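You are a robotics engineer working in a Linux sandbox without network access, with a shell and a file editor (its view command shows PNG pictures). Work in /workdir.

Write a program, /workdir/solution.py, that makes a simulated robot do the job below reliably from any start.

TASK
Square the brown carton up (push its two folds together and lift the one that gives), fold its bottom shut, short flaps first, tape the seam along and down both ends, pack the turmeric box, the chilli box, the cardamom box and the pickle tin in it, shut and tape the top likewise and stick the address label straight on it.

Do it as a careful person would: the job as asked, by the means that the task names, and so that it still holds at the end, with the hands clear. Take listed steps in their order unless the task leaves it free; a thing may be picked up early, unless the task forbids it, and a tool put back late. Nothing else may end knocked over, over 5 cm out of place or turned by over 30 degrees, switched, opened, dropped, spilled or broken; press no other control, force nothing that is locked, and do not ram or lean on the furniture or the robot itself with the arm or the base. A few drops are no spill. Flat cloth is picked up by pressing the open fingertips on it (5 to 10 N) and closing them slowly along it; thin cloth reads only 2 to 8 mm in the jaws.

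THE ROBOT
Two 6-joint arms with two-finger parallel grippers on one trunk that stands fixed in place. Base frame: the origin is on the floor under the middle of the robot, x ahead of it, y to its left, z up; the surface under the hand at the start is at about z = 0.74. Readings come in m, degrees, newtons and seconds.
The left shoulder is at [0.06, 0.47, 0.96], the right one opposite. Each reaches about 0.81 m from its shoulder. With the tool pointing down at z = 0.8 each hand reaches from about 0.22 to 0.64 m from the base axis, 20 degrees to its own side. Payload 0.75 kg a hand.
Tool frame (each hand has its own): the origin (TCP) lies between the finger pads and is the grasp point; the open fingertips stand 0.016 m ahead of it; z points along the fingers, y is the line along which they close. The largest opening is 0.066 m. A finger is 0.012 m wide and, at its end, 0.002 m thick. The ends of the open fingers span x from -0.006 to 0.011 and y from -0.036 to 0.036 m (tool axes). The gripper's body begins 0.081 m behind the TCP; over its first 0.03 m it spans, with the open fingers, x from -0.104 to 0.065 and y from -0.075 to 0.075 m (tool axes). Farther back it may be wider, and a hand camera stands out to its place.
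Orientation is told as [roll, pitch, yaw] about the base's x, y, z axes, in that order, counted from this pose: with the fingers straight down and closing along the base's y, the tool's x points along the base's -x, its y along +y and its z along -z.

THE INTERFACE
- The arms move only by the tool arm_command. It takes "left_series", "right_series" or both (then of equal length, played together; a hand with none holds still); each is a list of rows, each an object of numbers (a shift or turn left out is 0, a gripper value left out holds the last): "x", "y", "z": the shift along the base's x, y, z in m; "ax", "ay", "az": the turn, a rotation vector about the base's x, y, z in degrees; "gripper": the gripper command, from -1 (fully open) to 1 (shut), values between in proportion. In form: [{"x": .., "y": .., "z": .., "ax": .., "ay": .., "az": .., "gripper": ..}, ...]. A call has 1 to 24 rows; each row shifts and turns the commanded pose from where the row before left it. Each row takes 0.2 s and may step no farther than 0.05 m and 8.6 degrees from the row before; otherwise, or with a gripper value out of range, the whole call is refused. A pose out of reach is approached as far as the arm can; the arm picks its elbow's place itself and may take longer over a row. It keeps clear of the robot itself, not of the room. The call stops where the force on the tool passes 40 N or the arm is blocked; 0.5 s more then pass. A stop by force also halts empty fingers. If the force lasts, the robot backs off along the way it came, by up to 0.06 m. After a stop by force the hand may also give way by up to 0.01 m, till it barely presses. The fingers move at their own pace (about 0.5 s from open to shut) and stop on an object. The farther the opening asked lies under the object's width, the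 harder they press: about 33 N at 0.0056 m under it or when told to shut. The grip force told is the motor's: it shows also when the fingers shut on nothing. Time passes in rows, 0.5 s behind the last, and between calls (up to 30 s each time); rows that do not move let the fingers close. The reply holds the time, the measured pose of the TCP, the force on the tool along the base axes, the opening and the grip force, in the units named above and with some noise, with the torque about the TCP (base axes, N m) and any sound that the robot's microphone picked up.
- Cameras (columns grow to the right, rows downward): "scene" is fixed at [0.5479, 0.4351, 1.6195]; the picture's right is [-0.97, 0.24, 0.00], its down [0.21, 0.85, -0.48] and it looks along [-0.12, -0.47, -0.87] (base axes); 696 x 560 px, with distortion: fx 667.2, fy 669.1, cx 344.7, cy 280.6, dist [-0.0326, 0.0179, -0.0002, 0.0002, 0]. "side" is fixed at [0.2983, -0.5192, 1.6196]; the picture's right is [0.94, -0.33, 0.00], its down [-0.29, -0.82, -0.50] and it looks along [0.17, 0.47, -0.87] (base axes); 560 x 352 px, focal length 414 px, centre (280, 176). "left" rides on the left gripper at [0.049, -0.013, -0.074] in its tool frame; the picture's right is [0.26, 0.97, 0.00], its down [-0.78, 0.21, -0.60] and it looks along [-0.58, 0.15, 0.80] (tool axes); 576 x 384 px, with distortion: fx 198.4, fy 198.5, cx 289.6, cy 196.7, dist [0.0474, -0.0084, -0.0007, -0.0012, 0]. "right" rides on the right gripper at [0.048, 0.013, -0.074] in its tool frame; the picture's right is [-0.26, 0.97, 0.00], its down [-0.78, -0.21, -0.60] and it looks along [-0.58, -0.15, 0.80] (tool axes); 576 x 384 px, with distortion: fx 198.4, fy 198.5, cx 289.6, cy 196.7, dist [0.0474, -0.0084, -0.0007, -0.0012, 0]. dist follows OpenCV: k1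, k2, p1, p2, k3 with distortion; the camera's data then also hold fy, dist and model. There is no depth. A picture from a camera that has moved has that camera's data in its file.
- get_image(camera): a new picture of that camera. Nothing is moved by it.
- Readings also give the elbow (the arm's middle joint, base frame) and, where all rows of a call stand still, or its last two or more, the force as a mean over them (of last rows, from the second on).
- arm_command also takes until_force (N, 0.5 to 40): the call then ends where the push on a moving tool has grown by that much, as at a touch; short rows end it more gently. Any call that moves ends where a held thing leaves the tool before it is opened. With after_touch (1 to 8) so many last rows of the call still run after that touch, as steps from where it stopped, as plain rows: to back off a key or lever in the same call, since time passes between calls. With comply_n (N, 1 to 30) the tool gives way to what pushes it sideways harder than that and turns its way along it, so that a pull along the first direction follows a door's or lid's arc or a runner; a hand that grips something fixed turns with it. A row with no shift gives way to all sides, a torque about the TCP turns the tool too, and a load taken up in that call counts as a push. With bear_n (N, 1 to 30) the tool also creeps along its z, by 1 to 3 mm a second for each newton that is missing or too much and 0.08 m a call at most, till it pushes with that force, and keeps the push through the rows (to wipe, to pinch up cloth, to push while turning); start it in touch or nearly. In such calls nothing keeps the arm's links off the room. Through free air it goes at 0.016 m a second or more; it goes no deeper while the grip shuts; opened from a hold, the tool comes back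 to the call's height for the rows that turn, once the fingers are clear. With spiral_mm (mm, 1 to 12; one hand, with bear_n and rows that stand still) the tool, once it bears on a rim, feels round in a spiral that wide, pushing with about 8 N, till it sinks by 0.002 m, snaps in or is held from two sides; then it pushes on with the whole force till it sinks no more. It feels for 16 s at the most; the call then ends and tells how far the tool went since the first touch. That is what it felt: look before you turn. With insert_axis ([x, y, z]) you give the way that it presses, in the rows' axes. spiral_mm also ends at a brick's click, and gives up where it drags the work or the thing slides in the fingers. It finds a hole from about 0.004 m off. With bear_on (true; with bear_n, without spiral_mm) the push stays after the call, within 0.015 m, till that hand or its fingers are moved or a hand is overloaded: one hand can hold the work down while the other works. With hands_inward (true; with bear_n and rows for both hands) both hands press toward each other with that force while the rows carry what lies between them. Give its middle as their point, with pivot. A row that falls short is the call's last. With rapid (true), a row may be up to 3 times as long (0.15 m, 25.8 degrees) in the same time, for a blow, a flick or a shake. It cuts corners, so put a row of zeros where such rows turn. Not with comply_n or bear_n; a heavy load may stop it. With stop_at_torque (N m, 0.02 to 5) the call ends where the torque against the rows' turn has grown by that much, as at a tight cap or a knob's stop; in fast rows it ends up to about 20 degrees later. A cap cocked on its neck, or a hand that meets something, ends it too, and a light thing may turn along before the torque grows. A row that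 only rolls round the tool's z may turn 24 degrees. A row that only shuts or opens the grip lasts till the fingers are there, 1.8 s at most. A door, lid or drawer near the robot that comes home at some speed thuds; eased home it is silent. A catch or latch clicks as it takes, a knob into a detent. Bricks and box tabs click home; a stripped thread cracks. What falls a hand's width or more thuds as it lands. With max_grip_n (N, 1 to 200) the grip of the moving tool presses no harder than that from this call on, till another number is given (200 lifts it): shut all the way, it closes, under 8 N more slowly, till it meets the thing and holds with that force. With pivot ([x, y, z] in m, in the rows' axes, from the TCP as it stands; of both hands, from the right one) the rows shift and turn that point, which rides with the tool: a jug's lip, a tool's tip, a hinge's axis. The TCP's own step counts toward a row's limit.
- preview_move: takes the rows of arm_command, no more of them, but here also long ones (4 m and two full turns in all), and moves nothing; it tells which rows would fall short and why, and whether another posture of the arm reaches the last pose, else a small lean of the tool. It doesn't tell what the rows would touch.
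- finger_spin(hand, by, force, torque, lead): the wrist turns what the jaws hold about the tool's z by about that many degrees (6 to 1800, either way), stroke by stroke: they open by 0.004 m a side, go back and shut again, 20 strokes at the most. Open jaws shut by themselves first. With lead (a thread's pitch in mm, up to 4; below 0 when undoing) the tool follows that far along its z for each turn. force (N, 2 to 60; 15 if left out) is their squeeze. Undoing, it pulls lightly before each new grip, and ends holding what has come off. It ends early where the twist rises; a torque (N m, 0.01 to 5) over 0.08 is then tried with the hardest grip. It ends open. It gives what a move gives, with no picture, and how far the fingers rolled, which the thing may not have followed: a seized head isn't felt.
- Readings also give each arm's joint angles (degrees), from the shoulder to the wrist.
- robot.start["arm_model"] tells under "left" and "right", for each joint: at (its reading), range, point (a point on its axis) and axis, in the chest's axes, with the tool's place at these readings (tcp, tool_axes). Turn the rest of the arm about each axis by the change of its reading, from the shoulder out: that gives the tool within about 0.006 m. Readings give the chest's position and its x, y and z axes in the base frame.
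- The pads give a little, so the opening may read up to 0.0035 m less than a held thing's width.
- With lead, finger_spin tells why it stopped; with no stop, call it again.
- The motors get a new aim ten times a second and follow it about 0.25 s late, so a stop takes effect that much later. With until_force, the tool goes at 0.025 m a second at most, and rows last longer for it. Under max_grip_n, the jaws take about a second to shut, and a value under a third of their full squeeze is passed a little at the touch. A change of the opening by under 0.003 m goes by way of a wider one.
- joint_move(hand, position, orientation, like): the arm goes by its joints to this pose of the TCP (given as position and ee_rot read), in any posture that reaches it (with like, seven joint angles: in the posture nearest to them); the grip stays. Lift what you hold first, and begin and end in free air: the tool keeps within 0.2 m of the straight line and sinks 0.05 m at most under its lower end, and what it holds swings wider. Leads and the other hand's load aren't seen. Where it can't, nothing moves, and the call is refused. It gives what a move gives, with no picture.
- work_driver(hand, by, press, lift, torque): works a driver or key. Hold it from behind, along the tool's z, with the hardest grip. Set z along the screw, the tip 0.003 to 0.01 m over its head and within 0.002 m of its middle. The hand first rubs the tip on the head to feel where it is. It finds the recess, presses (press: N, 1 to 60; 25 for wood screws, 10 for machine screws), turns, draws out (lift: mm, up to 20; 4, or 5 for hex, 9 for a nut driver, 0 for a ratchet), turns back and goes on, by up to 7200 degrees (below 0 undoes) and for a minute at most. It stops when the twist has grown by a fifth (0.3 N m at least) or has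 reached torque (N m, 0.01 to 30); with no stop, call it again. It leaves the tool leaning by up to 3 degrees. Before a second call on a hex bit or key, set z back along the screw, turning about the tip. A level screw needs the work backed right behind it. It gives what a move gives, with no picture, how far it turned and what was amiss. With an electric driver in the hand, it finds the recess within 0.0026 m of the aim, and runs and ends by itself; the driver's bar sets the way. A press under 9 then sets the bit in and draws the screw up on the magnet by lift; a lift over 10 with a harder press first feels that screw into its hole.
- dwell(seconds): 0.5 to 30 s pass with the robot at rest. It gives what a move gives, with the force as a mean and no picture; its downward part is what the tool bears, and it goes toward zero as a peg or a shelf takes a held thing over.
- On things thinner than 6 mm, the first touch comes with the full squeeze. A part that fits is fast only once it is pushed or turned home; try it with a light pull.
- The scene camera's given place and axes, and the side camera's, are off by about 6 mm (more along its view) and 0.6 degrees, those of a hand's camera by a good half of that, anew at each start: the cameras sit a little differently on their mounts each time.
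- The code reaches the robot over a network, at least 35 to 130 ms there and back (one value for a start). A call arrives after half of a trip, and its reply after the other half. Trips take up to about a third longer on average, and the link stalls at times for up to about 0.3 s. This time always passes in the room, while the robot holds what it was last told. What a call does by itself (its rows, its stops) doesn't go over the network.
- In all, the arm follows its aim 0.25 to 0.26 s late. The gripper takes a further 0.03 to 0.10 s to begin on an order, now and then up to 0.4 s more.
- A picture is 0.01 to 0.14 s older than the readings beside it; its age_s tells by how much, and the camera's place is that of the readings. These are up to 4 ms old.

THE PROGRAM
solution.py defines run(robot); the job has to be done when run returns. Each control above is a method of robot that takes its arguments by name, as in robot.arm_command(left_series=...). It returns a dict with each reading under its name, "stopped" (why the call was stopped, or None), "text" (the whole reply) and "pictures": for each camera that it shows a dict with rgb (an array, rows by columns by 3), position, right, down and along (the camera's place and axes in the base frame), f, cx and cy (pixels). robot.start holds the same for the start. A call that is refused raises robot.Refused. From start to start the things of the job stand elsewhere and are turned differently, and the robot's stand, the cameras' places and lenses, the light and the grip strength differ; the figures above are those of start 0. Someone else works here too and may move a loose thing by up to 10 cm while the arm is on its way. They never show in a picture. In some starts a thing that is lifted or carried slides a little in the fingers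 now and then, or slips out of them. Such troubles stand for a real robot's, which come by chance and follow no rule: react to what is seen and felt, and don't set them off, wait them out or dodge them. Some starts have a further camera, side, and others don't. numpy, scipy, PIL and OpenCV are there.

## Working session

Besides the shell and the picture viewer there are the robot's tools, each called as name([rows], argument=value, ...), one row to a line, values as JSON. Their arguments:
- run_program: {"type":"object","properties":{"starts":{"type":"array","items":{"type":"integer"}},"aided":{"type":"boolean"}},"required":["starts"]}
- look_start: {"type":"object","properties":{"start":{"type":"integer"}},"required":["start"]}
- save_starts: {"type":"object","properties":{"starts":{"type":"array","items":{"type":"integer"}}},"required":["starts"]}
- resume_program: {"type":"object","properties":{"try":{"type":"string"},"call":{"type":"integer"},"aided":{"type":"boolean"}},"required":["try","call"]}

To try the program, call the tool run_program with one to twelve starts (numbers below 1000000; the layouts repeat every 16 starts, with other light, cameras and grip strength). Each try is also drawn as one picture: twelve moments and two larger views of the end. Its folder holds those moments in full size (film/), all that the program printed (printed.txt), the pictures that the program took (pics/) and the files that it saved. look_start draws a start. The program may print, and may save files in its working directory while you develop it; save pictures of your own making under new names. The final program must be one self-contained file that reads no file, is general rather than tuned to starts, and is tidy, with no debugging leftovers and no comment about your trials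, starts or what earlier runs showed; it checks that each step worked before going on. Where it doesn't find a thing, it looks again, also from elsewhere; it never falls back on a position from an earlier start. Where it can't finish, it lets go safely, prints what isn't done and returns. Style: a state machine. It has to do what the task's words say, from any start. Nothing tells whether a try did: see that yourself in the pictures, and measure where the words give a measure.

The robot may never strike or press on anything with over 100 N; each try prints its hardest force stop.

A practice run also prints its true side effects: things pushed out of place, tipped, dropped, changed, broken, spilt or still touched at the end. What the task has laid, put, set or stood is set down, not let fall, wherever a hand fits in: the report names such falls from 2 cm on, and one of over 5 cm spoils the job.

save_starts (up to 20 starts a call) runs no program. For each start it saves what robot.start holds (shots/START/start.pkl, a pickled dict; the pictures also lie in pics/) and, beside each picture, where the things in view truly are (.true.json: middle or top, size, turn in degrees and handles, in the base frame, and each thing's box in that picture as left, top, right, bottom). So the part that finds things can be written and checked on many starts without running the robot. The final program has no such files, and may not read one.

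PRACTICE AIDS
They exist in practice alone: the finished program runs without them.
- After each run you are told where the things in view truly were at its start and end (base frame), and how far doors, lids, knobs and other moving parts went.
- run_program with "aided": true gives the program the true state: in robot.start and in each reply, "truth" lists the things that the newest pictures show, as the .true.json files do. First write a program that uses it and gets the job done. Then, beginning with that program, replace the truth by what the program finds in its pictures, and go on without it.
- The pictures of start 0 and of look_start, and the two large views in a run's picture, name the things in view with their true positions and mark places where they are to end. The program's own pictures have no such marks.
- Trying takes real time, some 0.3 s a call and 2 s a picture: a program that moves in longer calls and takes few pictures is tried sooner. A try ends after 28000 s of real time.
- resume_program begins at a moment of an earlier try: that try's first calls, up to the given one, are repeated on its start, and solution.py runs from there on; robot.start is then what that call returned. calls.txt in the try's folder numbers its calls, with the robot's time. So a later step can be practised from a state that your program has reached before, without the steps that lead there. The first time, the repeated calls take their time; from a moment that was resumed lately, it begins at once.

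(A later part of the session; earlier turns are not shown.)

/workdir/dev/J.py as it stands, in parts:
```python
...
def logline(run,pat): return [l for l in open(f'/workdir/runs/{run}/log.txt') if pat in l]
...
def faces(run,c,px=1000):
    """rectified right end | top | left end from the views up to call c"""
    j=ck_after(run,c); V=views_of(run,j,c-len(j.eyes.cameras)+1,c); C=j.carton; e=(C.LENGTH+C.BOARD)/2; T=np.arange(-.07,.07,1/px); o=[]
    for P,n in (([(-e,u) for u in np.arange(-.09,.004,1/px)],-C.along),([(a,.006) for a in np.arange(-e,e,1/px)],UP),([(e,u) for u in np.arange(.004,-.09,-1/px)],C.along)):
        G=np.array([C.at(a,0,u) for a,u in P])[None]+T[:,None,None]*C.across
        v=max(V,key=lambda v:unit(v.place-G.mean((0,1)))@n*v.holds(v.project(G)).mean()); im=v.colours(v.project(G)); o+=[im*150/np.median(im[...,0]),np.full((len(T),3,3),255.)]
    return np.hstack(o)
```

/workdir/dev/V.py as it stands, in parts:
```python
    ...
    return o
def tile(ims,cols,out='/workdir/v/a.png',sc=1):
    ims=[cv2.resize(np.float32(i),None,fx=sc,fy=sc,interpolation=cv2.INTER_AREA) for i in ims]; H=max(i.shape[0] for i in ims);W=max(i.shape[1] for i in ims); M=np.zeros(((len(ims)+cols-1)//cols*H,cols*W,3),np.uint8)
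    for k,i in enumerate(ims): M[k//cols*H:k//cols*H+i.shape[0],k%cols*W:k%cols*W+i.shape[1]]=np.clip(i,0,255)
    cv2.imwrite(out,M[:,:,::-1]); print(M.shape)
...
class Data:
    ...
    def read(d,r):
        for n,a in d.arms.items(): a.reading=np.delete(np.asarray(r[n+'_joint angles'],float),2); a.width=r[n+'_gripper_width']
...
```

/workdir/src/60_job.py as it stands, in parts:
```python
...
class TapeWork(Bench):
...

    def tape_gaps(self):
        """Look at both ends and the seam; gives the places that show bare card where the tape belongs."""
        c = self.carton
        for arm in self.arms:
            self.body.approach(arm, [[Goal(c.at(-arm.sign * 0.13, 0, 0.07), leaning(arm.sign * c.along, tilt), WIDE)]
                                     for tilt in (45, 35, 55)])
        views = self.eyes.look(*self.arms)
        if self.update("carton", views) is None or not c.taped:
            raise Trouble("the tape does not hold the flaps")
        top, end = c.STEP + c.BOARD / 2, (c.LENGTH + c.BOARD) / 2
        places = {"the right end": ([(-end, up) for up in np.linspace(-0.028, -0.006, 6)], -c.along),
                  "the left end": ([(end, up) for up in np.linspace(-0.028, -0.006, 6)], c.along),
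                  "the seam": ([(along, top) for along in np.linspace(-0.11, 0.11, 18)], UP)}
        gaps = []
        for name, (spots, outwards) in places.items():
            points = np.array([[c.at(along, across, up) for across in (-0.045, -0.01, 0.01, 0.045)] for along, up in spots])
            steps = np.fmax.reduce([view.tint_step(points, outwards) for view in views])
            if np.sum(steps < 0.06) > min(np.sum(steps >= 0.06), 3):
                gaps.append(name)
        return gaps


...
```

run_program(starts=[0,1,2,3,4,6,7,9,11,12,14,15], aided=true)

```text
start 0: the program ran to its end; ended at 812 s after 496 calls; force stops 0; side effects: pa carton back bottom is still touched; pa carton front bottom is still touched; picture: runs/057_start0/film.png
truly, at the start (base frame, m): brown carton middle [0.446, -0.085, 0.742], turned -90.0 degrees; turmeric box middle [0.313, 0.108, 0.757], turned -90.0 degrees; brown carton inside top [0.401, -0.085, 0.828], turned -90.0 degrees; chilli box middle [0.371, 0.229, 0.757], turned -142.0 degrees; cardamom box middle [0.453, 0.101, 0.755], turned 70.0 degrees; pickle tin middle [0.473, 0.26, 0.761], turned 174.0 degrees; address label middle [0.566, 0.165, 0.815], turned -90.0 degrees; brown carton left bottom flap middle [0.356, -0.05, 0.749], turned to 0.0 degrees (shut 90.0, open 0.0); brown carton front bottom flap middle [0.352, -0.085, 0.742], turned to 0.0 degrees (shut 90.0, open 0.0); brown carton left wall middle [0.446, -0.05, 0.749], turned to 2.0 degrees (shut 90.0, open 0.0); brown carton back bottom flap middle [0.352, -0.255, 0.752], turned to 0.0 degrees (shut 90.0, open 0.0); brown carton back wall middle [0.446, -0.255, 0.752], turned to 178.0 degrees (shut 90.0, open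 0.0); brown carton left top flap middle [0.536, -0.05, 0.749], turned to 0.0 degrees (shut 90.0, open 0.0); brown carton front top flap middle [0.54, -0.085, 0.742], turned to 0.0 degrees (shut 90.0, open 0.0); brown carton back top flap middle [0.54, -0.255, 0.752], turned to 0.0 degrees (shut 90.0, open 0.0); label feeder middle [0.592, 0.165, 0.777], turned -90.0 degrees
truly, at the end (base frame, m): brown carton middle [0.335, -0.221, 0.876], turned -60.0 degrees; turmeric box middle [0.313, 0.108, 0.757], turned -90.0 degrees; brown carton inside top [0.41, -0.177, 0.921], turned -60.0 degrees; chilli box middle [0.371, 0.229, 0.757], turned -142.0 degrees; cardamom box middle [0.551, 0.322, 0.755], turned 69.0 degrees; pickle tin middle [0.473, 0.26, 0.761], turned 174.0 degrees; address label middle [0.566, 0.165, 0.815], turned -90.0 degrees; brown carton left bottom flap middle [0.37, -0.112, 0.923], turned to 90.0 degrees (shut 90.0, open 0.0); brown carton left wall middle [0.349, -0.074, 0.876], turned to 88.1 degrees (shut 90.0, open 0.0); red tape gun middle [0.669, -0.504, 0.769], turned 114.0 degrees; brown carton front bottom flap middle [0.372, -0.199, 0.927], turned to 90.3 degrees (shut 90.0, open 0.0); brown carton back bottom flap middle [0.45, -0.159, 0.927], turned to 90.3 degrees (shut 90.0, open 0.0); brown carton back wall middle [0.487, -0.138, 0.876], turned to 91.9 degrees (shut 90.0, open 0.0); brown carton left top flap middle [0.349, -0.074, 0.786], turned to 0.0 degrees (shut 90.0, open 0.0); brown carton right bottom flap middle [0.452, -0.246, 0.923], turned to 90.9 degrees (shut 90.0, open 0.0); brown carton front top flap middle [0.335, -0.221, 0.783], turned to -0.1 degrees (shut 90.0, open 0.0)
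truly, parts that move: brown carton left bottom flap turns from 90 (shut) to 0 (open) degrees: 0 at the start, 0 to 94.4 on the way, 90 at the end; brown carton front bottom flap turns from 90 (shut) to 0 (open) degrees: 0 at the start, -0.5 to 90.3 on the way, 90.3 at the end; brown carton left wall turns from 90 (shut) to 0 (open) degrees: 2 at the start, 2 to 135 on the way, 88.1 at the end; brown carton back bottom flap turns from 90 (shut) to 0 (open) degrees: 0 at the start, -0.6 to 90.3 on the way, 90.3 at the end; brown carton back wall turns from 90 (shut) to 0 (open) degrees: 178 at the start, 45 to 178 on the way, 91.9 at the end; brown carton left top flap turns from 90 (shut) to 0 (open) degrees: 0 at the start, 0 to 0 on the way, 0 at the end; brown carton front top flap turns from 90 (shut) to 0 (open) degrees: 0 at the start, -1 to 0.6 on the way, -0.1 at the end; brown carton back top flap turns from 90 (shut) to 0 (open) degrees: 0 at the start, 0 to 3.1 on the way, 1.3 at the end
No tape on the left end.
No tape on the left end.
Trouble in tape: the right arm was stopped on its way.
No tape on the left end.
Trouble in tape: the gun is not in sight.
No tape on the left end.
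Trouble in tape: the gun is not in sight.
No tape on the left end.
Trouble in tape: the gun is not in sight.
halted

start 1: the program ran to its end; ended at 720 s after 478 calls; force stops 0; side effects: none; picture: runs/057_start1/film.png
truly, at the start (base frame, m): brown carton middle [0.46, -0.231, 0.742], turned -92.0 degrees; turmeric box middle [0.382, 0.225, 0.757], turned -31.0 degrees; brown carton inside top [0.415, -0.229, 0.828], turned -92.0 degrees; chilli box middle [0.388, 0.072, 0.757], turned 30.0 degrees; cardamom box middle [0.539, 0.222, 0.755], turned 149.0 degrees; pickle tin middle [0.383, -0.047, 0.761], turned 126.0 degrees; address label middle [0.578, 0.038, 0.815], turned -89.0 degrees; brown carton left bottom flap middle [0.371, -0.192, 0.749], turned to 0.0 degrees (shut 90.0, open 0.0); brown carton front bottom flap middle [0.366, -0.227, 0.742], turned to 0.0 degrees (shut 90.0, open 0.0); brown carton left wall middle [0.461, -0.196, 0.749], turned to 2.0 degrees (shut 90.0, open 0.0); brown carton back bottom flap middle [0.359, -0.397, 0.752], turned to 0.0 degrees (shut 90.0, open 0.0); brown carton back wall middle [0.453, -0.401, 0.752], turned to 178.0 degrees (shut 90.0, open 0.0); brown carton left top flap middle [0.551, -0.199, 0.749], turned to 0.0 degrees (shut 90.0, open 0.0); brown carton front top flap middle [0.554, -0.235, 0.742], turned to 0.0 degrees (shut 90.0, open 0.0); brown carton right bottom flap middle [0.362, -0.432, 0.745], turned to -0.0 degrees (shut 90.0, open 0.0); brown carton right wall middle [0.452, -0.436, 0.745], turned to 2.0 degrees (shut 90.0, open 0.0)
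truly, at the end (base frame, m): brown carton middle [0.551, -0.3, 0.792], turned -76.0 degrees; turmeric box middle [0.382, 0.225, 0.757], turned -31.0 degrees; brown carton inside top [0.467, -0.321, 0.748], turned -76.0 degrees; chilli box middle [0.495, -0.243, 0.764], turned 103.0 degrees; cardamom box middle [0.539, 0.222, 0.755], turned 149.0 degrees; pickle tin middle [0.352, 0.125, 0.761], turned 126.0 degrees; address label middle [0.578, 0.038, 0.815], turned -89.0 degrees; brown carton back top flap middle [0.384, -0.343, 0.886], turned to 1.3 degrees (shut 90.0, open 0.0); brown carton right top flap middle [0.497, -0.44, 0.882], turned to -0.3 degrees (shut 90.0, open 0.0); brown carton left top flap middle [0.436, -0.203, 0.882], turned to -0.7 degrees (shut 90.0, open 0.0); brown carton back wall middle [0.383, -0.344, 0.792], turned to 90.3 degrees (shut 90.0, open 0.0); brown carton front top flap middle [0.551, -0.3, 0.886], turned to -0.5 degrees (shut 90.0, open 0.0); brown carton right wall middle [0.497, -0.44, 0.792], turned to 89.7 degrees (shut 90.0, open 0.0)
truly, parts that move: brown carton left bottom flap turns from 90 (shut) to 0 (open) degrees: 0 at the start, 0 to 94.4 on the way, 89.8 at the end; brown carton front bottom flap turns from 90 (shut) to 0 (open) degrees: 0 at the start, -0.4 to 90.3 on the way, 90.1 at the end; brown carton left wall turns from 90 (shut) to 0 (open) degrees: 2 at the start, 2 to 135 on the way, 89.7 at the end; brown carton back bottom flap turns from 90 (shut) to 0 (open) degrees: 0 at the start, 0 to 90.3 on the way, 90.1 at the end; brown carton back wall turns from 90 (shut) to 0 (open) degrees: 178 at the start, 45 to 178 on the way, 90.3 at the end; brown carton left top flap turns from 90 (shut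) to 0 (open) degrees: 0 at the start, -2.2 to 0 on the way, -0.7 at the end; brown carton front top flap turns from 90 (shut) to 0 (open) degrees: 0 at the start, -1.7 to 1.1 on the way, -0.5 at the end; brown carton right bottom flap turns from 90 (shut) to 0 (open) degrees: -0 at the start, -0 to 172 on the way, 89.8 at the end
No tape on the left end.
Trouble in pack: the left arm has no way to the carton.
Trouble in pack: the left arm has no way to the carton.
Trouble in pack: the left arm has no way to the carton.
Trouble in pack: the left arm has no way to the carton.
halted

start 2: the program ran to its end; ended at 1104 s after 727 calls; force stops 0; side effects: pa carton front top is still touched; pa gun is still touched; picture: runs/057_start2/film.png
truly, at the start (base frame, m): brown carton middle [0.496, -0.185, 0.742], turned -90.0 degrees; turmeric box middle [0.35, -0.007, 0.757], turned 166.0 degrees; brown carton inside top [0.451, -0.185, 0.828], turned -90.0 degrees; chilli box middle [0.399, 0.149, 0.757], turned -157.0 degrees; cardamom box middle [0.501, 0.02, 0.755], turned -80.0 degrees; pickle tin middle [0.51, 0.212, 0.761], turned 25.0 degrees; address label middle [0.616, 0.065, 0.815], turned -90.0 degrees; brown carton left bottom flap middle [0.406, -0.15, 0.749], turned to 0.0 degrees (shut 90.0, open 0.0); brown carton front bottom flap middle [0.402, -0.185, 0.742], turned to 0.0 degrees (shut 90.0, open 0.0); brown carton left wall middle [0.496, -0.15, 0.749], turned to 2.0 degrees (shut 90.0, open 0.0); brown carton back bottom flap middle [0.402, -0.355, 0.752], turned to 0.0 degrees (shut 90.0, open 0.0); brown carton right bottom flap middle [0.406, -0.39, 0.745], turned to -0.0 degrees (shut 90.0, open 0.0);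 brown carton back wall middle [0.496, -0.355, 0.752], turned to 178.0 degrees (shut 90.0, open 0.0); label feeder middle [0.642, 0.065, 0.777], turned -90.0 degrees; brown carton left top flap middle [0.586, -0.15, 0.749], turned to 0.0 degrees (shut 90.0, open 0.0); brown carton front top flap middle [0.59, -0.185, 0.742], turned to 0.0 degrees (shut 90.0, open 0.0)
truly, at the end (base frame, m): brown carton middle [0.516, -0.167, 0.792], turned -55.0 degrees; address label middle [0.616, 0.065, 0.815], turned -90.0 degrees; brown carton left top flap middle [0.403, -0.155, 0.839], turned to 90.0 degrees (shut 90.0, open 0.0); red tape gun middle [0.307, -0.019, 0.91], turned -52.0 degrees; brown carton front top flap middle [0.481, -0.192, 0.843], turned to 90.3 degrees (shut 90.0, open 0.0); brown carton left wall middle [0.377, -0.121, 0.792], turned to 87.8 degrees (shut 90.0, open 0.0); brown carton back top flap middle [0.414, -0.248, 0.843], turned to 90.2 degrees (shut 90.0, open 0.0); brown carton right top flap middle [0.492, -0.285, 0.838], turned to 91.1 degrees (shut 90.0, open 0.0); brown carton back wall middle [0.379, -0.273, 0.792], turned to 92.2 degrees (shut 90.0, open 0.0); brown carton right wall middle [0.518, -0.32, 0.792], turned to 87.8 degrees (shut 90.0, open 0.0); label feeder middle [0.642, 0.065, 0.777], turned -90.0 degrees; carton leaflet middle [0.845, -0.27, 0.873], turned -90.0 degrees
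truly, parts that move: brown carton left bottom flap turns from 90 (shut) to 0 (open) degrees: 0 at the start, 0 to 94.3 on the way, 89.7 at the end; brown carton front bottom flap turns from 90 (shut) to 0 (open) degrees: 0 at the start, -1.3 to 90.3 on the way, 90 at the end; brown carton left wall turns from 90 (shut) to 0 (open) degrees: 2 at the start, 2 to 135 on the way, 87.8 at the end; brown carton back bottom flap turns from 90 (shut) to 0 (open) degrees: 0 at the start, -1.6 to 90.3 on the way, 90 at the end; brown carton right bottom flap turns from 90 (shut) to 0 (open) degrees: -0 at the start, -0 to 172 on the way, 89.7 at the end; brown carton back wall turns from 90 (shut) to 0 (open) degrees: 178 at the start, 45 to 178 on the way, 92.2 at the end; brown carton left top flap turns from 90 (shut) to 0 (open) degrees: 0 at the start, 0 to 94.8 on the way, 90 at the end; brown carton front top flap turns from 90 (shut) to 0 (open) degrees: 0 at the start, 0 to 90.3 on the way, 90.3 at the end
Trouble in tape: a move was stopped.
No tape on the seam.
Trouble in tape: a move was stopped.
No tape on the seam.
Trouble in tape: a move was stopped.
Trouble in recover: the right arm was stopped on its way.
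halted

start 3: the program ran to its end; ended at 368 s after 214 calls; force stops 4, the hardest at 51 N; side effects: pa label is still touched; picture: runs/057_start3/film.png
truly, at the start (base frame, m): brown carton middle [0.509, -0.007, 0.742], turned -90.0 degrees; turmeric box middle [0.318, 0.113, 0.757], turned -31.0 degrees; brown carton inside top [0.464, -0.007, 0.828], turned -90.0 degrees; chilli box middle [0.377, 0.314, 0.757], turned -90.0 degrees; cardamom box middle [0.412, 0.184, 0.755], turned -91.0 degrees; pickle tin middle [0.616, 0.351, 0.761], turned -14.0 degrees; address label middle [0.539, 0.225, 0.815], turned -91.0 degrees; label feeder middle [0.565, 0.225, 0.777], turned -91.0 degrees; brown carton front bottom flap middle [0.415, -0.007, 0.742], turned to 0.0 degrees (shut 90.0, open 0.0); brown carton left bottom flap middle [0.419, 0.028, 0.749], turned to 0.0 degrees (shut 90.0, open 0.0); brown carton back bottom flap middle [0.417, -0.177, 0.752], turned to 0.0 degrees (shut 90.0, open 0.0); brown carton right bottom flap middle [0.421, -0.212, 0.745], turned to -0.0 degrees (shut 90.0, open 0.0); brown carton left wall middle [0.509, 0.028, 0.749], turned to 2.0 degrees (shut 90.0, open 0.0); brown carton back wall middle [0.511, -0.177, 0.752], turned to 178.0 degrees (shut 90.0, open 0.0); brown carton right wall middle [0.511, -0.212, 0.745], turned to 2.0 degrees (shut 90.0, open 0.0); brown carton left top flap middle [0.599, 0.029, 0.749], turned to 0.0 degrees (shut 90.0, open 0.0)
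truly, at the end (base frame, m): turmeric box middle [0.287, 0.372, 0.757], turned -105.0 degrees; chilli box middle [0.377, 0.314, 0.757], turned -90.0 degrees; cardamom box middle [0.327, 0.217, 0.755], turned 138.0 degrees; pickle tin middle [0.616, 0.351, 0.761], turned -14.0 degrees; address label middle [0.539, 0.226, 0.815], turned -92.0 degrees; brown carton left wall middle [0.458, 0.025, 0.825], turned to 71.1 degrees (shut 90.0, open 0.0); brown carton left top flap middle [0.547, 0.017, 0.825], turned to -0.6 degrees (shut 90.0, open 0.0); brown carton left bottom flap middle [0.368, 0.034, 0.825], turned to 0.0 degrees (shut 90.0, open 0.0); label feeder middle [0.565, 0.225, 0.777], turned -92.0 degrees; brown carton back wall middle [0.444, -0.123, 0.906], turned to 108.9 degrees (shut 90.0, open 0.0); brown carton back top flap middle [0.537, -0.132, 0.906], turned to -0.0 degrees (shut 90.0, open 0.0); brown carton front top flap middle [0.542, -0.078, 0.742], turned to 0.9 degrees (shut 90.0, open 0.0); brown carton back bottom flap middle [0.35, -0.114, 0.906], turned to 0.0 degrees (shut 90.0, open 0.0); brown carton front bottom flap middle [0.355, -0.06, 0.742], turned to 0.0 degrees (shut 90.0, open 0.0); brown carton right wall middle [0.435, -0.217, 0.824], turned to 71.1 degrees (shut 90.0, open 0.0); brown carton right top flap middle [0.524, -0.225, 0.824], turned to 0.8 degrees (shut 90.0, open 0.0)
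truly, parts that move: brown carton front bottom flap turns from 90 (shut) to 0 (open) degrees: 0 at the start, 0 to 0 on the way, 0 at the end; brown carton left bottom flap turns from 90 (shut) to 0 (open) degrees: 0 at the start, 0 to 0 on the way, 0 at the end; brown carton back bottom flap turns from 90 (shut) to 0 (open) degrees: 0 at the start, 0 to 0 on the way, 0 at the end; brown carton right bottom flap turns from 90 (shut) to 0 (open) degrees: -0 at the start, -0 to -0 on the way, -0 at the end; brown carton left wall turns from 90 (shut) to 0 (open) degrees: 2 at the start, 2 to 135 on the way, 71.1 at the end; brown carton back wall turns from 90 (shut) to 0 (open) degrees: 178 at the start, 45 to 178 on the way, 108.9 at the end; brown carton right wall turns from 90 (shut) to 0 (open) degrees: 2 at the start, 2 to 135 on the way, 71.1 at the end; brown carton left top flap turns from 90 (shut) to 0 (open) degrees: 0 at the start, -0.6 to 0 on the way, -0.6 at the end
Trouble in stand: the left arm was stopped on its way.
Trouble in stand: the left arm was stopped on its way.
Trouble in stand: the left arm was stopped on its way.
Trouble in stand: the left arm was stopped on its way.
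halted

start 4: the program ran to its end; ended at 737 s after 471 calls; force stops 0; side effects: none; picture: runs/057_start4/film.png
truly, at the start (base frame, m): turmeric box middle [0.446, 0.02, 0.757], turned -6.0 degrees; brown carton inside top [0.47, -0.183, 0.828], turned -94.0 degrees; chilli box middle [0.438, 0.157, 0.757], turned 25.0 degrees; cardamom box middle [0.547, 0.028, 0.755], turned -98.0 degrees; pickle tin middle [0.507, 0.291, 0.761], turned -64.0 degrees; address label middle [0.657, 0.147, 0.815], turned -63.0 degrees; brown carton front bottom flap middle [0.421, -0.18, 0.742], turned to 0.0 degrees (shut 90.0, open 0.0); brown carton left bottom flap middle [0.427, -0.145, 0.749], turned to 0.0 degrees (shut 90.0, open 0.0); brown carton back bottom flap middle [0.41, -0.35, 0.752], turned to 0.0 degrees (shut 90.0, open 0.0); brown carton right bottom flap middle [0.412, -0.385, 0.745], turned to -0.0 degrees (shut 90.0, open 0.0); brown carton left wall middle [0.516, -0.151, 0.749], turned to 2.0 degrees (shut 90.0, open 0.0); brown carton back wall middle [0.503, -0.356, 0.752], turned to 178.0 degrees (shut 90.0, open 0.0); brown carton right wall middle [0.501, -0.391, 0.745], turned to 2.0 degrees (shut 90.0, open 0.0); brown carton front top flap middle [0.608, -0.192, 0.742], turned to 0.0 degrees (shut 90.0, open 0.0); brown carton left top flap middle [0.606, -0.157, 0.749], turned to 0.0 degrees (shut 90.0, open 0.0); brown carton back top flap middle [0.597, -0.361, 0.752], turned to 0.0 degrees (shut 90.0, open 0.0)
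truly, at the end (base frame, m): brown carton middle [0.52, -0.218, 0.793], turned -90.0 degrees; turmeric box middle [0.536, 0.197, 0.757], turned 54.0 degrees; brown carton inside top [0.433, -0.219, 0.748], turned -90.0 degrees; chilli box middle [0.476, -0.006, 0.757], turned 27.0 degrees; cardamom box middle [0.402, 0.275, 0.755], turned -98.0 degrees; pickle tin middle [0.507, 0.291, 0.761], turned -64.0 degrees; address label middle [0.657, 0.147, 0.815], turned -63.0 degrees; brown carton left wall middle [0.432, -0.098, 0.793], turned to 89.6 degrees (shut 90.0, open 0.0); brown carton left top flap middle [0.432, -0.098, 0.883], turned to 0.0 degrees (shut 90.0, open 0.0); brown carton left bottom flap middle [0.433, -0.141, 0.746], turned to 89.8 degrees (shut 90.0, open 0.0); brown carton back wall middle [0.346, -0.221, 0.792], turned to 90.4 degrees (shut 90.0, open 0.0); brown carton back top flap middle [0.346, -0.221, 0.886], turned to 0.1 degrees (shut 90.0, open 0.0); brown carton back bottom flap middle [0.39, -0.22, 0.742], turned to 90.1 degrees (shut 90.0, open 0.0); brown carton front bottom flap middle [0.477, -0.219, 0.742], turned to 89.8 degrees (shut 90.0, open 0.0); brown carton front top flap middle [0.519, -0.218, 0.887], turned to 0.4 degrees (shut 90.0, open 0.0); label feeder middle [0.68, 0.159, 0.777], turned -63.0 degrees
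truly, parts that move: brown carton front bottom flap turns from 90 (shut) to 0 (open) degrees: 0 at the start, -0.4 to 89.9 on the way, 89.8 at the end; brown carton left bottom flap turns from 90 (shut) to 0 (open) degrees: 0 at the start, 0 to 94.3 on the way, 89.8 at the end; brown carton back bottom flap turns from 90 (shut) to 0 (open) degrees: 0 at the start, -0.3 to 90.3 on the way, 90.1 at the end; brown carton right bottom flap turns from 90 (shut) to 0 (open) degrees: -0 at the start, -0 to 172 on the way, 89.9 at the end; brown carton left wall turns from 90 (shut) to 0 (open) degrees: 2 at the start, 2 to 135 on the way, 89.6 at the end; brown carton back wall turns from 90 (shut) to 0 (open) degrees: 178 at the start, 45 to 178 on the way, 90.4 at the end; brown carton right wall turns from 90 (shut) to 0 (open) degrees: 2 at the start, 2 to 135 on the way, 89.6 at the end; brown carton front top flap turns from 90 (shut) to 0 (open) degrees: 0 at the start, -1.4 to 0.6 on the way, 0.4 at the end
Trouble in shut: the left arm has no way to the carton.
Trouble in pack: the chilli box is not in sight.
Trouble in pack: the chilli box is not in sight.
Trouble in pack: the chilli box is not in sight.
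halted

start 6: the program ran to its end; ended at 1245 s after 808 calls; force stops 0; side effects: none; picture: runs/057_start6/film.png
truly, at the start (base frame, m): brown carton middle [0.46, -0.081, 0.742], turned -83.0 degrees; turmeric box middle [0.381, 0.138, 0.757], turned 131.0 degrees; brown carton inside top [0.415, -0.086, 0.828], turned -83.0 degrees; chilli box middle [0.406, 0.3, 0.757], turned 102.0 degrees; cardamom box middle [0.531, 0.131, 0.755], turned 35.0 degrees; pickle tin middle [0.507, 0.305, 0.761], turned -106.0 degrees; address label middle [0.602, 0.286, 0.815], turned -79.0 degrees; brown carton left bottom flap middle [0.366, -0.057, 0.749], turned to 0.0 degrees (shut 90.0, open 0.0); brown carton front bottom flap middle [0.367, -0.093, 0.742], turned to 0.0 degrees (shut 90.0, open 0.0); brown carton left wall middle [0.455, -0.046, 0.749], turned to 2.0 degrees (shut 90.0, open 0.0); brown carton left top flap middle [0.544, -0.034, 0.749], turned to 0.0 degrees (shut 90.0, open 0.0); brown carton back bottom flap middle [0.389, -0.261, 0.752], turned to 0.0 degrees (shut 90.0, open 0.0); brown carton front top flap middle [0.553, -0.068, 0.742], turned to 0.0 degrees (shut 90.0, open 0.0); brown carton back wall middle [0.482, -0.249, 0.752], turned to 178.0 degrees (shut 90.0, open 0.0); brown carton right bottom flap middle [0.397, -0.296, 0.745], turned to -0.0 degrees (shut 90.0, open 0.0); label feeder middle [0.628, 0.291, 0.777], turned -79.0 degrees
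truly, at the end (base frame, m): brown carton middle [0.497, -0.159, 0.792], turned -59.0 degrees; address label middle [0.391, -0.224, 0.845], turned -148.0 degrees; brown carton back top flap middle [0.386, -0.229, 0.843], turned to 90.1 degrees (shut 90.0, open 0.0); brown carton right top flap middle [0.463, -0.273, 0.836], turned to 94.7 degrees (shut 90.0, open 0.0); brown carton back wall middle [0.349, -0.251, 0.792], turned to 90.9 degrees (shut 90.0, open 0.0); brown carton right wall middle [0.486, -0.309, 0.792], turned to 89.1 degrees (shut 90.0, open 0.0)
truly, parts that move: brown carton left bottom flap turns from 90 (shut) to 0 (open) degrees: 0 at the start, 0 to 94.9 on the way, 89.7 at the end; brown carton front bottom flap turns from 90 (shut) to 0 (open) degrees: 0 at the start, -0.1 to 90.3 on the way, 90 at the end; brown carton left wall turns from 90 (shut) to 0 (open) degrees: 2 at the start, 2 to 135 on the way, 89.1 at the end; brown carton left top flap turns from 90 (shut) to 0 (open) degrees: 0 at the start, 0 to 94.1 on the way, 89.9 at the end; brown carton back bottom flap turns from 90 (shut) to 0 (open) degrees: 0 at the start, -1.6 to 90.3 on the way, 90 at the end; brown carton front top flap turns from 90 (shut) to 0 (open) degrees: 0 at the start, 0 to 90.3 on the way, 90.2 at the end; brown carton back wall turns from 90 (shut) to 0 (open) degrees: 178 at the start, 45 to 178 on the way, 90.9 at the end; brown carton right bottom flap turns from 90 (shut) to 0 (open) degrees: -0 at the start, -0 to 172 on the way, 89.7 at the end
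No tape on the left end and the seam.
No tape on the seam.
The job is done.

start 7: the program ran to its end; ended at 886 s after 513 calls; force stops 1, the hardest at 45 N; side effects: pa carton back bottom is still touched; pa gun is still touched; pa gun does not stay where it was left; picture: runs/057_start7/film.png
truly, at the start (base frame, m): brown carton middle [0.501, -0.207, 0.742], turned -101.0 degrees; turmeric box middle [0.395, 0.243, 0.757], turned 103.0 degrees; brown carton inside top [0.457, -0.198, 0.828], turned -101.0 degrees; chilli box middle [0.371, 0.132, 0.757], turned 26.0 degrees; cardamom box middle [0.398, 0.026, 0.755], turned -151.0 degrees; pickle tin middle [0.555, -0.014, 0.761], turned -155.0 degrees; address label middle [0.576, 0.165, 0.815], turned -108.0 degrees; brown carton back bottom flap middle [0.375, -0.355, 0.752], turned to 0.0 degrees (shut 90.0, open 0.0); brown carton front bottom flap middle [0.409, -0.188, 0.742], turned to 0.0 degrees (shut 90.0, open 0.0); brown carton left bottom flap middle [0.42, -0.155, 0.749], turned to 0.0 degrees (shut 90.0, open 0.0); brown carton back wall middle [0.467, -0.374, 0.752], turned to 178.0 degrees (shut 90.0, open 0.0); brown carton right bottom flap middle [0.372, -0.39, 0.745], turned to -0.0 degrees (shut 90.0, open 0.0); brown carton left wall middle [0.508, -0.173, 0.749], turned to 2.0 degrees (shut 90.0, open 0.0); brown carton right wall middle [0.46, -0.408, 0.745], turned to 2.0 degrees (shut 90.0, open 0.0); brown carton back top flap middle [0.559, -0.392, 0.752], turned to 0.0 degrees (shut 90.0, open 0.0); brown carton front top flap middle [0.593, -0.226, 0.742], turned to 0.0 degrees (shut 90.0, open 0.0)
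truly, at the end (base frame, m): brown carton middle [0.27, -0.08, 0.875], turned -64.0 degrees; turmeric box middle [0.395, 0.243, 0.757], turned 103.0 degrees; brown carton inside top [0.346, -0.041, 0.922], turned -64.0 degrees; chilli box middle [0.369, 0.133, 0.757], turned 28.0 degrees; cardamom box middle [0.49, 0.289, 0.755], turned -152.0 degrees; pickle tin middle [0.547, 0.047, 0.761], turned -166.0 degrees; address label middle [0.576, 0.165, 0.815], turned -108.0 degrees; brown carton left bottom flap middle [0.311, 0.026, 0.922], turned to 90.0 degrees (shut 90.0, open 0.0); brown carton left wall middle [0.295, 0.065, 0.874], turned to 87.7 degrees (shut 90.0, open 0.0); red tape gun middle [0.425, -0.2, 1.059], turned -102.0 degrees; brown carton front bottom flap middle [0.307, -0.06, 0.927], turned to 90.0 degrees (shut 90.0, open 0.0); brown carton back bottom flap middle [0.388, -0.028, 0.928], turned to 90.3 degrees (shut 90.0, open 0.0); brown carton back wall middle [0.428, -0.009, 0.879], turned to 92.3 degrees (shut 90.0, open 0.0); brown carton right bottom flap middle [0.384, -0.114, 0.925], turned to 91.3 degrees (shut 90.0, open 0.0); brown carton left top flap middle [0.298, 0.064, 0.784], turned to -0.0 degrees (shut 90.0, open 0.0); brown carton back top flap middle [0.429, -0.011, 0.785], turned to 2.2 degrees (shut 90.0, open 0.0)
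truly, parts that move: brown carton back bottom flap turns from 90 (shut) to 0 (open) degrees: 0 at the start, 0 to 90.3 on the way, 90.3 at the end; brown carton front bottom flap turns from 90 (shut) to 0 (open) degrees: 0 at the start, 0 to 90.3 on the way, 90 at the end; brown carton left bottom flap turns from 90 (shut) to 0 (open) degrees: 0 at the start, 0 to 94.4 on the way, 90 at the end; brown carton back wall turns from 90 (shut) to 0 (open) degrees: 178 at the start, 45 to 178 on the way, 92.3 at the end; brown carton right bottom flap turns from 90 (shut) to 0 (open) degrees: -0 at the start, -0 to 172 on the way, 91.3 at the end; brown carton left wall turns from 90 (shut) to 0 (open) degrees: 2 at the start, 2 to 135 on the way, 87.7 at the end; brown carton right wall turns from 90 (shut) to 0 (open) degrees: 2 at the start, 2 to 135 on the way, 87.7 at the end; brown carton back top flap turns from 90 (shut) to 0 (open) degrees: 0 at the start, 0 to 8.6 on the way, 2.2 at the end
Trouble in square_up: a move was stopped.
No tape on the left end and the seam.
Trouble in tape: the right arm does not reach.
No tape on the left end.
Trouble in tape: the right arm does not reach.
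No tape on the left end.
Trouble in tape: the roller slid off the edge.
halted

start 9: the program ran to its end; ended at 1318 s after 768 calls; force stops 1, the hardest at 48 N; side effects: none; picture: runs/057_start9/film.png
truly, at the start (base frame, m): brown carton middle [0.477, -0.238, 0.742], turned -88.0 degrees; turmeric box middle [0.329, 0.003, 0.757], turned -82.0 degrees; brown carton inside top [0.433, -0.24, 0.828], turned -88.0 degrees; chilli box middle [0.366, 0.199, 0.757], turned -50.0 degrees; cardamom box middle [0.461, -0.011, 0.755], turned -56.0 degrees; pickle tin middle [0.49, 0.088, 0.761], turned -39.0 degrees; address label middle [0.581, -0.005, 0.815], turned -93.0 degrees; brown carton left bottom flap middle [0.386, -0.206, 0.749], turned to 0.0 degrees (shut 90.0, open 0.0); brown carton front bottom flap middle [0.384, -0.242, 0.742], turned to 0.0 degrees (shut 90.0, open 0.0); brown carton left wall middle [0.476, -0.203, 0.749], turned to 2.0 degrees (shut 90.0, open 0.0); brown carton back bottom flap middle [0.39, -0.411, 0.752], turned to 0.0 degrees (shut 90.0, open 0.0); label feeder middle [0.607, -0.006, 0.777], turned -93.0 degrees; brown carton left top flap middle [0.566, -0.2, 0.749], turned to 0.0 degrees (shut 90.0, open 0.0); brown carton back wall middle [0.483, -0.408, 0.752], turned to 178.0 degrees (shut 90.0, open 0.0); brown carton front top flap middle [0.571, -0.235, 0.742], turned to 0.0 degrees (shut 90.0, open 0.0); brown carton right bottom flap middle [0.395, -0.446, 0.745], turned to -0.0 degrees (shut 90.0, open 0.0)
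truly, at the end (base frame, m): brown carton middle [0.345, -0.227, 0.876], turned -60.0 degrees; turmeric box middle [0.299, 0.114, 0.757], turned -82.0 degrees; brown carton inside top [0.421, -0.184, 0.921], turned -60.0 degrees; chilli box middle [0.366, 0.199, 0.757], turned -50.0 degrees; cardamom box middle [0.406, 0.061, 0.755], turned -125.0 degrees; pickle tin middle [0.49, 0.088, 0.761], turned -39.0 degrees; address label middle [0.581, -0.005, 0.815], turned -93.0 degrees; brown carton right bottom flap middle [0.463, -0.255, 0.923], turned to 90.0 degrees (shut 90.0, open 0.0); brown carton front bottom flap middle [0.383, -0.206, 0.927], turned to 90.3 degrees (shut 90.0, open 0.0); brown carton right wall middle [0.483, -0.293, 0.876], turned to 87.7 degrees (shut 90.0, open 0.0); brown carton back bottom flap middle [0.462, -0.168, 0.927], turned to 90.2 degrees (shut 90.0, open 0.0); brown carton left bottom flap middle [0.382, -0.119, 0.923], turned to 90.0 degrees (shut 90.0, open 0.0); brown carton front top flap middle [0.345, -0.227, 0.783], turned to -0.1 degrees (shut 90.0, open 0.0); brown carton right top flap middle [0.482, -0.293, 0.787], turned to -0.0 degrees (shut 90.0, open 0.0)
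truly, parts that move: brown carton left bottom flap turns from 90 (shut) to 0 (open) degrees: 0 at the start, 0 to 94.7 on the way, 90 at the end; brown carton front bottom flap turns from 90 (shut) to 0 (open) degrees: 0 at the start, 0 to 90.3 on the way, 90.3 at the end; brown carton left wall turns from 90 (shut) to 0 (open) degrees: 2 at the start, 2 to 135 on the way, 87.7 at the end; brown carton back bottom flap turns from 90 (shut) to 0 (open) degrees: 0 at the start, 0 to 90.3 on the way, 90.2 at the end; brown carton left top flap turns from 90 (shut) to 0 (open) degrees: 0 at the start, 0 to 0 on the way, 0 at the end; brown carton back wall turns from 90 (shut) to 0 (open) degrees: 178 at the start, 45 to 178 on the way, 92.3 at the end; brown carton front top flap turns from 90 (shut) to 0 (open) degrees: 0 at the start, -0.7 to 1.4 on the way, -0.1 at the end; brown carton right bottom flap turns from 90 (shut) to 0 (open) degrees: -0 at the start, -0 to 172 on the way, 90 at the end
Trouble in square_up: a move was stopped.
No tape on the left end.
No tape on the left end.
No tape on the left end.
No tape on the left end.
No tape on the left end.
No tape on the left end.
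No tape on the left end.
No tape on the left end.
Not done: shut and tape the bottom; pack the goods; shut and tape the top; stick the label on straight.

start 11: the program ran to its end; ended at 745 s after 446 calls; force stops 1, the hardest at 42 N; side effects: pa chilli is still touched; picture: runs/057_start11/film.png
truly, at the start (base frame, m): brown carton middle [0.446, -0.085, 0.742], turned -90.0 degrees; turmeric box middle [0.285, 0.101, 0.757], turned -86.0 degrees; brown carton inside top [0.401, -0.085, 0.828], turned -90.0 degrees; chilli box middle [0.465, 0.156, 0.757], turned -125.0 degrees; cardamom box middle [0.471, 0.298, 0.755], turned 8.0 degrees; pickle tin middle [0.367, 0.317, 0.761], turned -64.0 degrees; address label middle [0.566, 0.165, 0.815], turned -90.0 degrees; brown carton left bottom flap middle [0.356, -0.05, 0.749], turned to 0.0 degrees (shut 90.0, open 0.0); brown carton front bottom flap middle [0.352, -0.085, 0.742], turned to 0.0 degrees (shut 90.0, open 0.0); brown carton left wall middle [0.446, -0.05, 0.749], turned to 2.0 degrees (shut 90.0, open 0.0); brown carton back bottom flap middle [0.352, -0.255, 0.752], turned to 0.0 degrees (shut 90.0, open 0.0); brown carton left top flap middle [0.536, -0.05, 0.749], turned to 0.0 degrees (shut 90.0, open 0.0); brown carton front top flap middle [0.54, -0.085, 0.742], turned to 0.0 degrees (shut 90.0, open 0.0); brown carton back wall middle [0.446, -0.255, 0.752], turned to 178.0 degrees (shut 90.0, open 0.0); brown carton right bottom flap middle [0.356, -0.29, 0.745], turned to -0.0 degrees (shut 90.0, open 0.0); brown carton right wall middle [0.446, -0.29, 0.745], turned to 2.0 degrees (shut 90.0, open 0.0)
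truly, at the end (base frame, m): brown carton middle [0.531, -0.224, 0.792], turned -92.0 degrees; turmeric box middle [0.493, -0.153, 0.764], turned -93.0 degrees; chilli box middle [0.611, 0.023, 0.902], turned 166.0 degrees; cardamom box middle [0.471, 0.298, 0.755], turned 8.0 degrees; pickle tin middle [0.367, 0.317, 0.761], turned -64.0 degrees; address label middle [0.566, 0.165, 0.815], turned -90.0 degrees; label feeder middle [0.592, 0.165, 0.777], turned -90.0 degrees; brown carton left top flap middle [0.447, -0.103, 0.882], turned to 0.0 degrees (shut 90.0, open 0.0); brown carton left wall middle [0.447, -0.103, 0.792], turned to 87.8 degrees (shut 90.0, open 0.0); brown carton front top flap middle [0.53, -0.224, 0.886], turned to 1.0 degrees (shut 90.0, open 0.0); carton leaflet middle [0.795, -0.17, 0.873], turned -90.0 degrees; brown carton left bottom flap middle [0.448, -0.147, 0.746], turned to 89.9 degrees (shut 90.0, open 0.0); brown carton front bottom flap middle [0.488, -0.223, 0.742], turned to 90.2 degrees (shut 90.0, open 0.0); brown carton right top flap middle [0.441, -0.347, 0.882], turned to 0.1 degrees (shut 90.0, open 0.0); brown carton back top flap middle [0.358, -0.226, 0.886], turned to 0.6 degrees (shut 90.0, open 0.0); brown carton back bottom flap middle [0.4, -0.227, 0.742], turned to 90.1 degrees (shut 90.0, open 0.0)
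truly, parts that move: brown carton left bottom flap turns from 90 (shut) to 0 (open) degrees: 0 at the start, 0 to 94.5 on the way, 89.9 at the end; brown carton front bottom flap turns from 90 (shut) to 0 (open) degrees: 0 at the start, 0 to 90.3 on the way, 90.2 at the end; brown carton left wall turns from 90 (shut) to 0 (open) degrees: 2 at the start, 2 to 135 on the way, 87.8 at the end; brown carton back bottom flap turns from 90 (shut) to 0 (open) degrees: 0 at the start, 0 to 90.3 on the way, 90.1 at the end; brown carton left top flap turns from 90 (shut) to 0 (open) degrees: 0 at the start, 0 to 0 on the way, 0 at the end; brown carton front top flap turns from 90 (shut) to 0 (open) degrees: 0 at the start, 0 to 1.6 on the way, 1 at the end; brown carton back wall turns from 90 (shut) to 0 (open) degrees: 178 at the start, 45 to 178 on the way, 92.2 at the end; brown carton right bottom flap turns from 90 (shut) to 0 (open) degrees: -0 at the start, -0 to 172 on the way, 89.9 at the end
No tape on the left end.
Trouble in pack: it found no way there; nothing moved.
Trouble in pack: it found no way there; nothing moved.
Trouble in recover: a move was stopped.
Trouble in pack: it found no way there; nothing moved.
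halted

start 12: the program ran to its end; ended at 1226 s after 750 calls; force stops 0; side effects: none; picture: runs/057_start12/film.png
truly, at the start (base frame, m): brown carton middle [0.446, -0.235, 0.742], turned -90.0 degrees; turmeric box middle [0.336, -0.058, 0.757], turned -23.0 degrees; brown carton inside top [0.401, -0.235, 0.828], turned -90.0 degrees; chilli box middle [0.376, 0.054, 0.757], turned -87.0 degrees; cardamom box middle [0.472, -0.069, 0.755], turned 82.0 degrees; pickle tin middle [0.397, 0.166, 0.761], turned 62.0 degrees; address label middle [0.566, 0.015, 0.815], turned -90.0 degrees; brown carton back wall middle [0.446, -0.405, 0.752], turned to 178.0 degrees (shut 90.0, open 0.0); brown carton back top flap middle [0.54, -0.405, 0.752], turned to 0.0 degrees (shut 90.0, open 0.0); brown carton right wall middle [0.446, -0.44, 0.745], turned to 2.0 degrees (shut 90.0, open 0.0); brown carton back bottom flap middle [0.352, -0.405, 0.752], turned to 0.0 degrees (shut 90.0, open 0.0); brown carton right top flap middle [0.536, -0.44, 0.745], turned to -0.0 degrees (shut 90.0, open 0.0); brown carton right bottom flap middle [0.356, -0.44, 0.745], turned to -0.0 degrees (shut 90.0, open 0.0); brown carton left wall middle [0.446, -0.2, 0.749], turned to 2.0 degrees (shut 90.0, open 0.0); brown carton front top flap middle [0.54, -0.235, 0.742], turned to 0.0 degrees (shut 90.0, open 0.0); brown carton front bottom flap middle [0.352, -0.235, 0.742], turned to 0.0 degrees (shut 90.0, open 0.0)
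truly, at the end (base frame, m): brown carton middle [0.513, -0.164, 0.792], turned -55.0 degrees; address label middle [0.41, -0.24, 0.845], turned -145.0 degrees; brown carton back top flap middle [0.41, -0.244, 0.843], turned to 90.1 degrees (shut 90.0, open 0.0); brown carton right top flap middle [0.488, -0.282, 0.838], turned to 91.7 degrees (shut 90.0, open 0.0); brown carton back wall middle [0.374, -0.269, 0.792], turned to 91.8 degrees (shut 90.0, open 0.0); brown carton right wall middle [0.514, -0.316, 0.792], turned to 88.2 degrees (shut 90.0, open 0.0)
truly, parts that move: brown carton back wall turns from 90 (shut) to 0 (open) degrees: 178 at the start, 45 to 178 on the way, 91.8 at the end; brown carton back top flap turns from 90 (shut) to 0 (open) degrees: 0 at the start, -0.6 to 90.3 on the way, 90.1 at the end; brown carton right wall turns from 90 (shut) to 0 (open) degrees: 2 at the start, 2 to 135 on the way, 88.2 at the end; brown carton back bottom flap turns from 90 (shut) to 0 (open) degrees: 0 at the start, -0.6 to 90.3 on the way, 90 at the end; brown carton right top flap turns from 90 (shut) to 0 (open) degrees: -0 at the start, -0.3 to 172 on the way, 91.7 at the end; brown carton right bottom flap turns from 90 (shut) to 0 (open) degrees: -0 at the start, -0 to 172 on the way, 89.7 at the end; brown carton left wall turns from 90 (shut) to 0 (open) degrees: 2 at the start, 2 to 135 on the way, 88.2 at the end; brown carton front top flap turns from 90 (shut) to 0 (open) degrees: 0 at the start, -0.3 to 90.3 on the way, 90.2 at the end
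No tape on the right end.
No tape on the seam.
The job is done.

start 14: the program ran to its end; ended at 974 s after 641 calls; force stops 0; side effects: none; picture: runs/057_start14/film.png
truly, at the start (base frame, m): brown carton middle [0.449, -0.202, 0.742], turned -75.0 degrees; turmeric box middle [0.373, 0.025, 0.757], turned 98.0 degrees; brown carton inside top [0.406, -0.213, 0.828], turned -75.0 degrees; chilli box middle [0.344, 0.161, 0.757], turned -138.0 degrees; cardamom box middle [0.48, 0.088, 0.755], turned -82.0 degrees; pickle tin middle [0.521, 0.216, 0.761], turned -166.0 degrees; address label middle [0.621, 0.057, 0.815], turned -119.0 degrees; brown carton left bottom flap middle [0.353, -0.191, 0.749], turned to 0.0 degrees (shut 90.0, open 0.0); brown carton left wall middle [0.44, -0.168, 0.749], turned to 2.0 degrees (shut 90.0, open 0.0); brown carton front bottom flap middle [0.359, -0.226, 0.742], turned to 0.0 degrees (shut 90.0, open 0.0); brown carton left top flap middle [0.527, -0.144, 0.749], turned to 0.0 degrees (shut 90.0, open 0.0); brown carton front top flap middle [0.54, -0.177, 0.742], turned to 0.0 degrees (shut 90.0, open 0.0); brown carton back bottom flap middle [0.403, -0.39, 0.752], turned to 0.0 degrees (shut 90.0, open 0.0); brown carton back wall middle [0.494, -0.366, 0.752], turned to 178.0 degrees (shut 90.0, open 0.0); brown carton right bottom flap middle [0.416, -0.423, 0.745], turned to -0.0 degrees (shut 90.0, open 0.0); brown carton right wall middle [0.503, -0.4, 0.745], turned to 2.0 degrees (shut 90.0, open 0.0)
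truly, at the end (base frame, m): brown carton middle [0.482, -0.148, 0.792], turned -64.0 degrees; address label middle [0.373, -0.203, 0.845], turned -154.0 degrees; brown carton right top flap middle [0.438, -0.259, 0.837], turned to 92.8 degrees (shut 90.0, open 0.0); brown carton back top flap middle [0.366, -0.208, 0.843], turned to 90.2 degrees (shut 90.0, open 0.0); brown carton right wall middle [0.458, -0.297, 0.792], turned to 88.9 degrees (shut 90.0, open 0.0); brown carton back wall middle [0.327, -0.227, 0.792], turned to 91.1 degrees (shut 90.0, open 0.0)
truly, parts that move: brown carton left bottom flap turns from 90 (shut) to 0 (open) degrees: 0 at the start, 0 to 94.3 on the way, 89.7 at the end; brown carton left wall turns from 90 (shut) to 0 (open) degrees: 2 at the start, 2 to 135 on the way, 88.9 at the end; brown carton front bottom flap turns from 90 (shut) to 0 (open) degrees: 0 at the start, -0.1 to 90.3 on the way, 90 at the end; brown carton left top flap turns from 90 (shut) to 0 (open) degrees: 0 at the start, 0 to 94.5 on the way, 89.9 at the end; brown carton front top flap turns from 90 (shut) to 0 (open) degrees: 0 at the start, -1.9 to 90.3 on the way, 90.2 at the end; brown carton back bottom flap turns from 90 (shut) to 0 (open) degrees: 0 at the start, -0.8 to 90.3 on the way, 90 at the end; brown carton back wall turns from 90 (shut) to 0 (open) degrees: 178 at the start, 45 to 178 on the way, 91.1 at the end; brown carton right bottom flap turns from 90 (shut) to 0 (open) degrees: -0 at the start, -0 to 172 on the way, 89.7 at the end
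The job is done.

start 15: the program ran to its end; ended at 624 s after 398 calls; force stops 1, the hardest at 40 N; side effects: pa carton back bottom is still touched; pa carton front bottom is still touched; pa gun is still touched; pa gun does not stay where it was left; picture: runs/057_start15/film.png
truly, at the start (base frame, m): brown carton middle [0.403, -0.124, 0.742], turned -78.0 degrees; turmeric box middle [0.382, 0.075, 0.757], turned 25.0 degrees; brown carton inside top [0.359, -0.133, 0.828], turned -78.0 degrees; chilli box middle [0.39, 0.241, 0.757], turned -168.0 degrees; cardamom box middle [0.561, 0.114, 0.755], turned 73.0 degrees; pickle tin middle [0.496, 0.277, 0.761], turned -88.0 degrees; address label middle [0.593, 0.254, 0.815], turned -94.0 degrees; brown carton left bottom flap middle [0.308, -0.108, 0.749], turned to 0.0 degrees (shut 90.0, open 0.0); brown carton left wall middle [0.396, -0.09, 0.749], turned to 2.0 degrees (shut 90.0, open 0.0); brown carton front bottom flap middle [0.311, -0.143, 0.742], turned to 0.0 degrees (shut 90.0, open 0.0); brown carton left top flap middle [0.484, -0.072, 0.749], turned to 0.0 degrees (shut 90.0, open 0.0); brown carton front top flap middle [0.495, -0.106, 0.742], turned to 0.0 degrees (shut 90.0, open 0.0); brown carton back bottom flap middle [0.345, -0.31, 0.752], turned to 0.0 degrees (shut 90.0, open 0.0); brown carton back wall middle [0.437, -0.291, 0.752], turned to 178.0 degrees (shut 90.0, open 0.0); brown carton back top flap middle [0.529, -0.272, 0.752], turned to 0.0 degrees (shut 90.0, open 0.0)
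truly, at the end (base frame, m): brown carton middle [0.332, -0.227, 0.876], turned -62.0 degrees; turmeric box middle [0.409, 0.093, 0.757], turned 33.0 degrees; brown carton inside top [0.408, -0.187, 0.921], turned -62.0 degrees; chilli box middle [0.39, 0.241, 0.757], turned -168.0 degrees; cardamom box middle [0.561, 0.114, 0.755], turned 73.0 degrees; pickle tin middle [0.496, 0.277, 0.761], turned -88.0 degrees; address label middle [0.593, 0.254, 0.815], turned -94.0 degrees; brown carton left bottom flap middle [0.372, -0.118, 0.923], turned to 90.0 degrees (shut 90.0, open 0.0); brown carton left wall middle [0.353, -0.08, 0.876], turned to 89.1 degrees (shut 90.0, open 0.0); red tape gun middle [0.489, -0.349, 1.065], turned -124.0 degrees; brown carton front bottom flap middle [0.37, -0.207, 0.927], turned to 90.3 degrees (shut 90.0, open 0.0); brown carton back bottom flap middle [0.448, -0.168, 0.927], turned to 90.3 degrees (shut 90.0, open 0.0); brown carton back wall middle [0.487, -0.148, 0.876], turned to 90.9 degrees (shut 90.0, open 0.0); brown carton left top flap middle [0.353, -0.08, 0.786], turned to -0.0 degrees (shut 90.0, open 0.0); brown carton back top flap middle [0.486, -0.149, 0.783], turned to 0.8 degrees (shut 90.0, open 0.0); brown carton front top flap middle [0.332, -0.227, 0.783], turned to 0.5 degrees (shut 90.0, open 0.0)
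truly, parts that move: brown carton left bottom flap turns from 90 (shut) to 0 (open) degrees: 0 at the start, 0 to 93.6 on the way, 90 at the end; brown carton left wall turns from 90 (shut) to 0 (open) degrees: 2 at the start, 2 to 135 on the way, 89.1 at the end; brown carton front bottom flap turns from 90 (shut) to 0 (open) degrees: 0 at the start, 0 to 90.3 on the way, 90.3 at the end; brown carton left top flap turns from 90 (shut) to 0 (open) degrees: 0 at the start, 0 to 0 on the way, -0 at the end; brown carton front top flap turns from 90 (shut) to 0 (open) degrees: 0 at the start, 0 to 1.1 on the way, 0.5 at the end; brown carton back bottom flap turns from 90 (shut) to 0 (open) degrees: 0 at the start, 0 to 90.3 on the way, 90.3 at the end; brown carton back wall turns from 90 (shut) to 0 (open) degrees: 178 at the start, 45 to 178 on the way, 90.9 at the end; brown carton back top flap turns from 90 (shut) to 0 (open) degrees: 0 at the start, 0 to 0.9 on the way, 0.8 at the end
Trouble in square_up: a move was stopped.
Trouble in tape: the roller slid off the edge.
No tape on the left end and the seam.
Trouble in tape: the roller slid off the edge.
No tape on the left end and the seam.
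Trouble in tape: the roller slid off the edge.
halted
```

```bash
cd /workdir; cat > dev/f1.py <<'P'
import sys
exec(open('/workdir/dev/J.py').read())
rows=[]
for a in sys.argv[1:]:
    run,_,ks=a.partition(':')
    cs=[int(l.split()[1]) for l in logline(run,'  tape_gaps ')]; verd=[l.split(' ',4)[4].split('cpu')[0] for l in logline(run,'  tape_gaps ')]
    for k in ([int(x) for x in ks.split(',')] if ks else range(len(cs))):
        im=np.clip(faces(run,cs[k],1100),0,255).astype(np.uint8)[20:-20].copy(); cv2.putText(im,'%s #%d %s'%(run[4:],k,verd[k].replace('the ','')),(110,12),0,.4,(255,255,255),1); rows.append(np.pad(im,((2,2),(4,4),(0,0))))
while len(rows)%3: rows.append(rows[0]*0)
cv2.imwrite('/workdir/v/a.png',np.vstack([np.hstack(rows[i:i+3]) for i in range(0,len(rows),3)])[...,::-1])
P
python3 dev/f1.py 057_start0:0,1 057_start1 057_start2 057_start4 057_start6 057_start9:0,1 057_start11 057_start12 057_start14 057_start7:0
```

```text
(no output)
```

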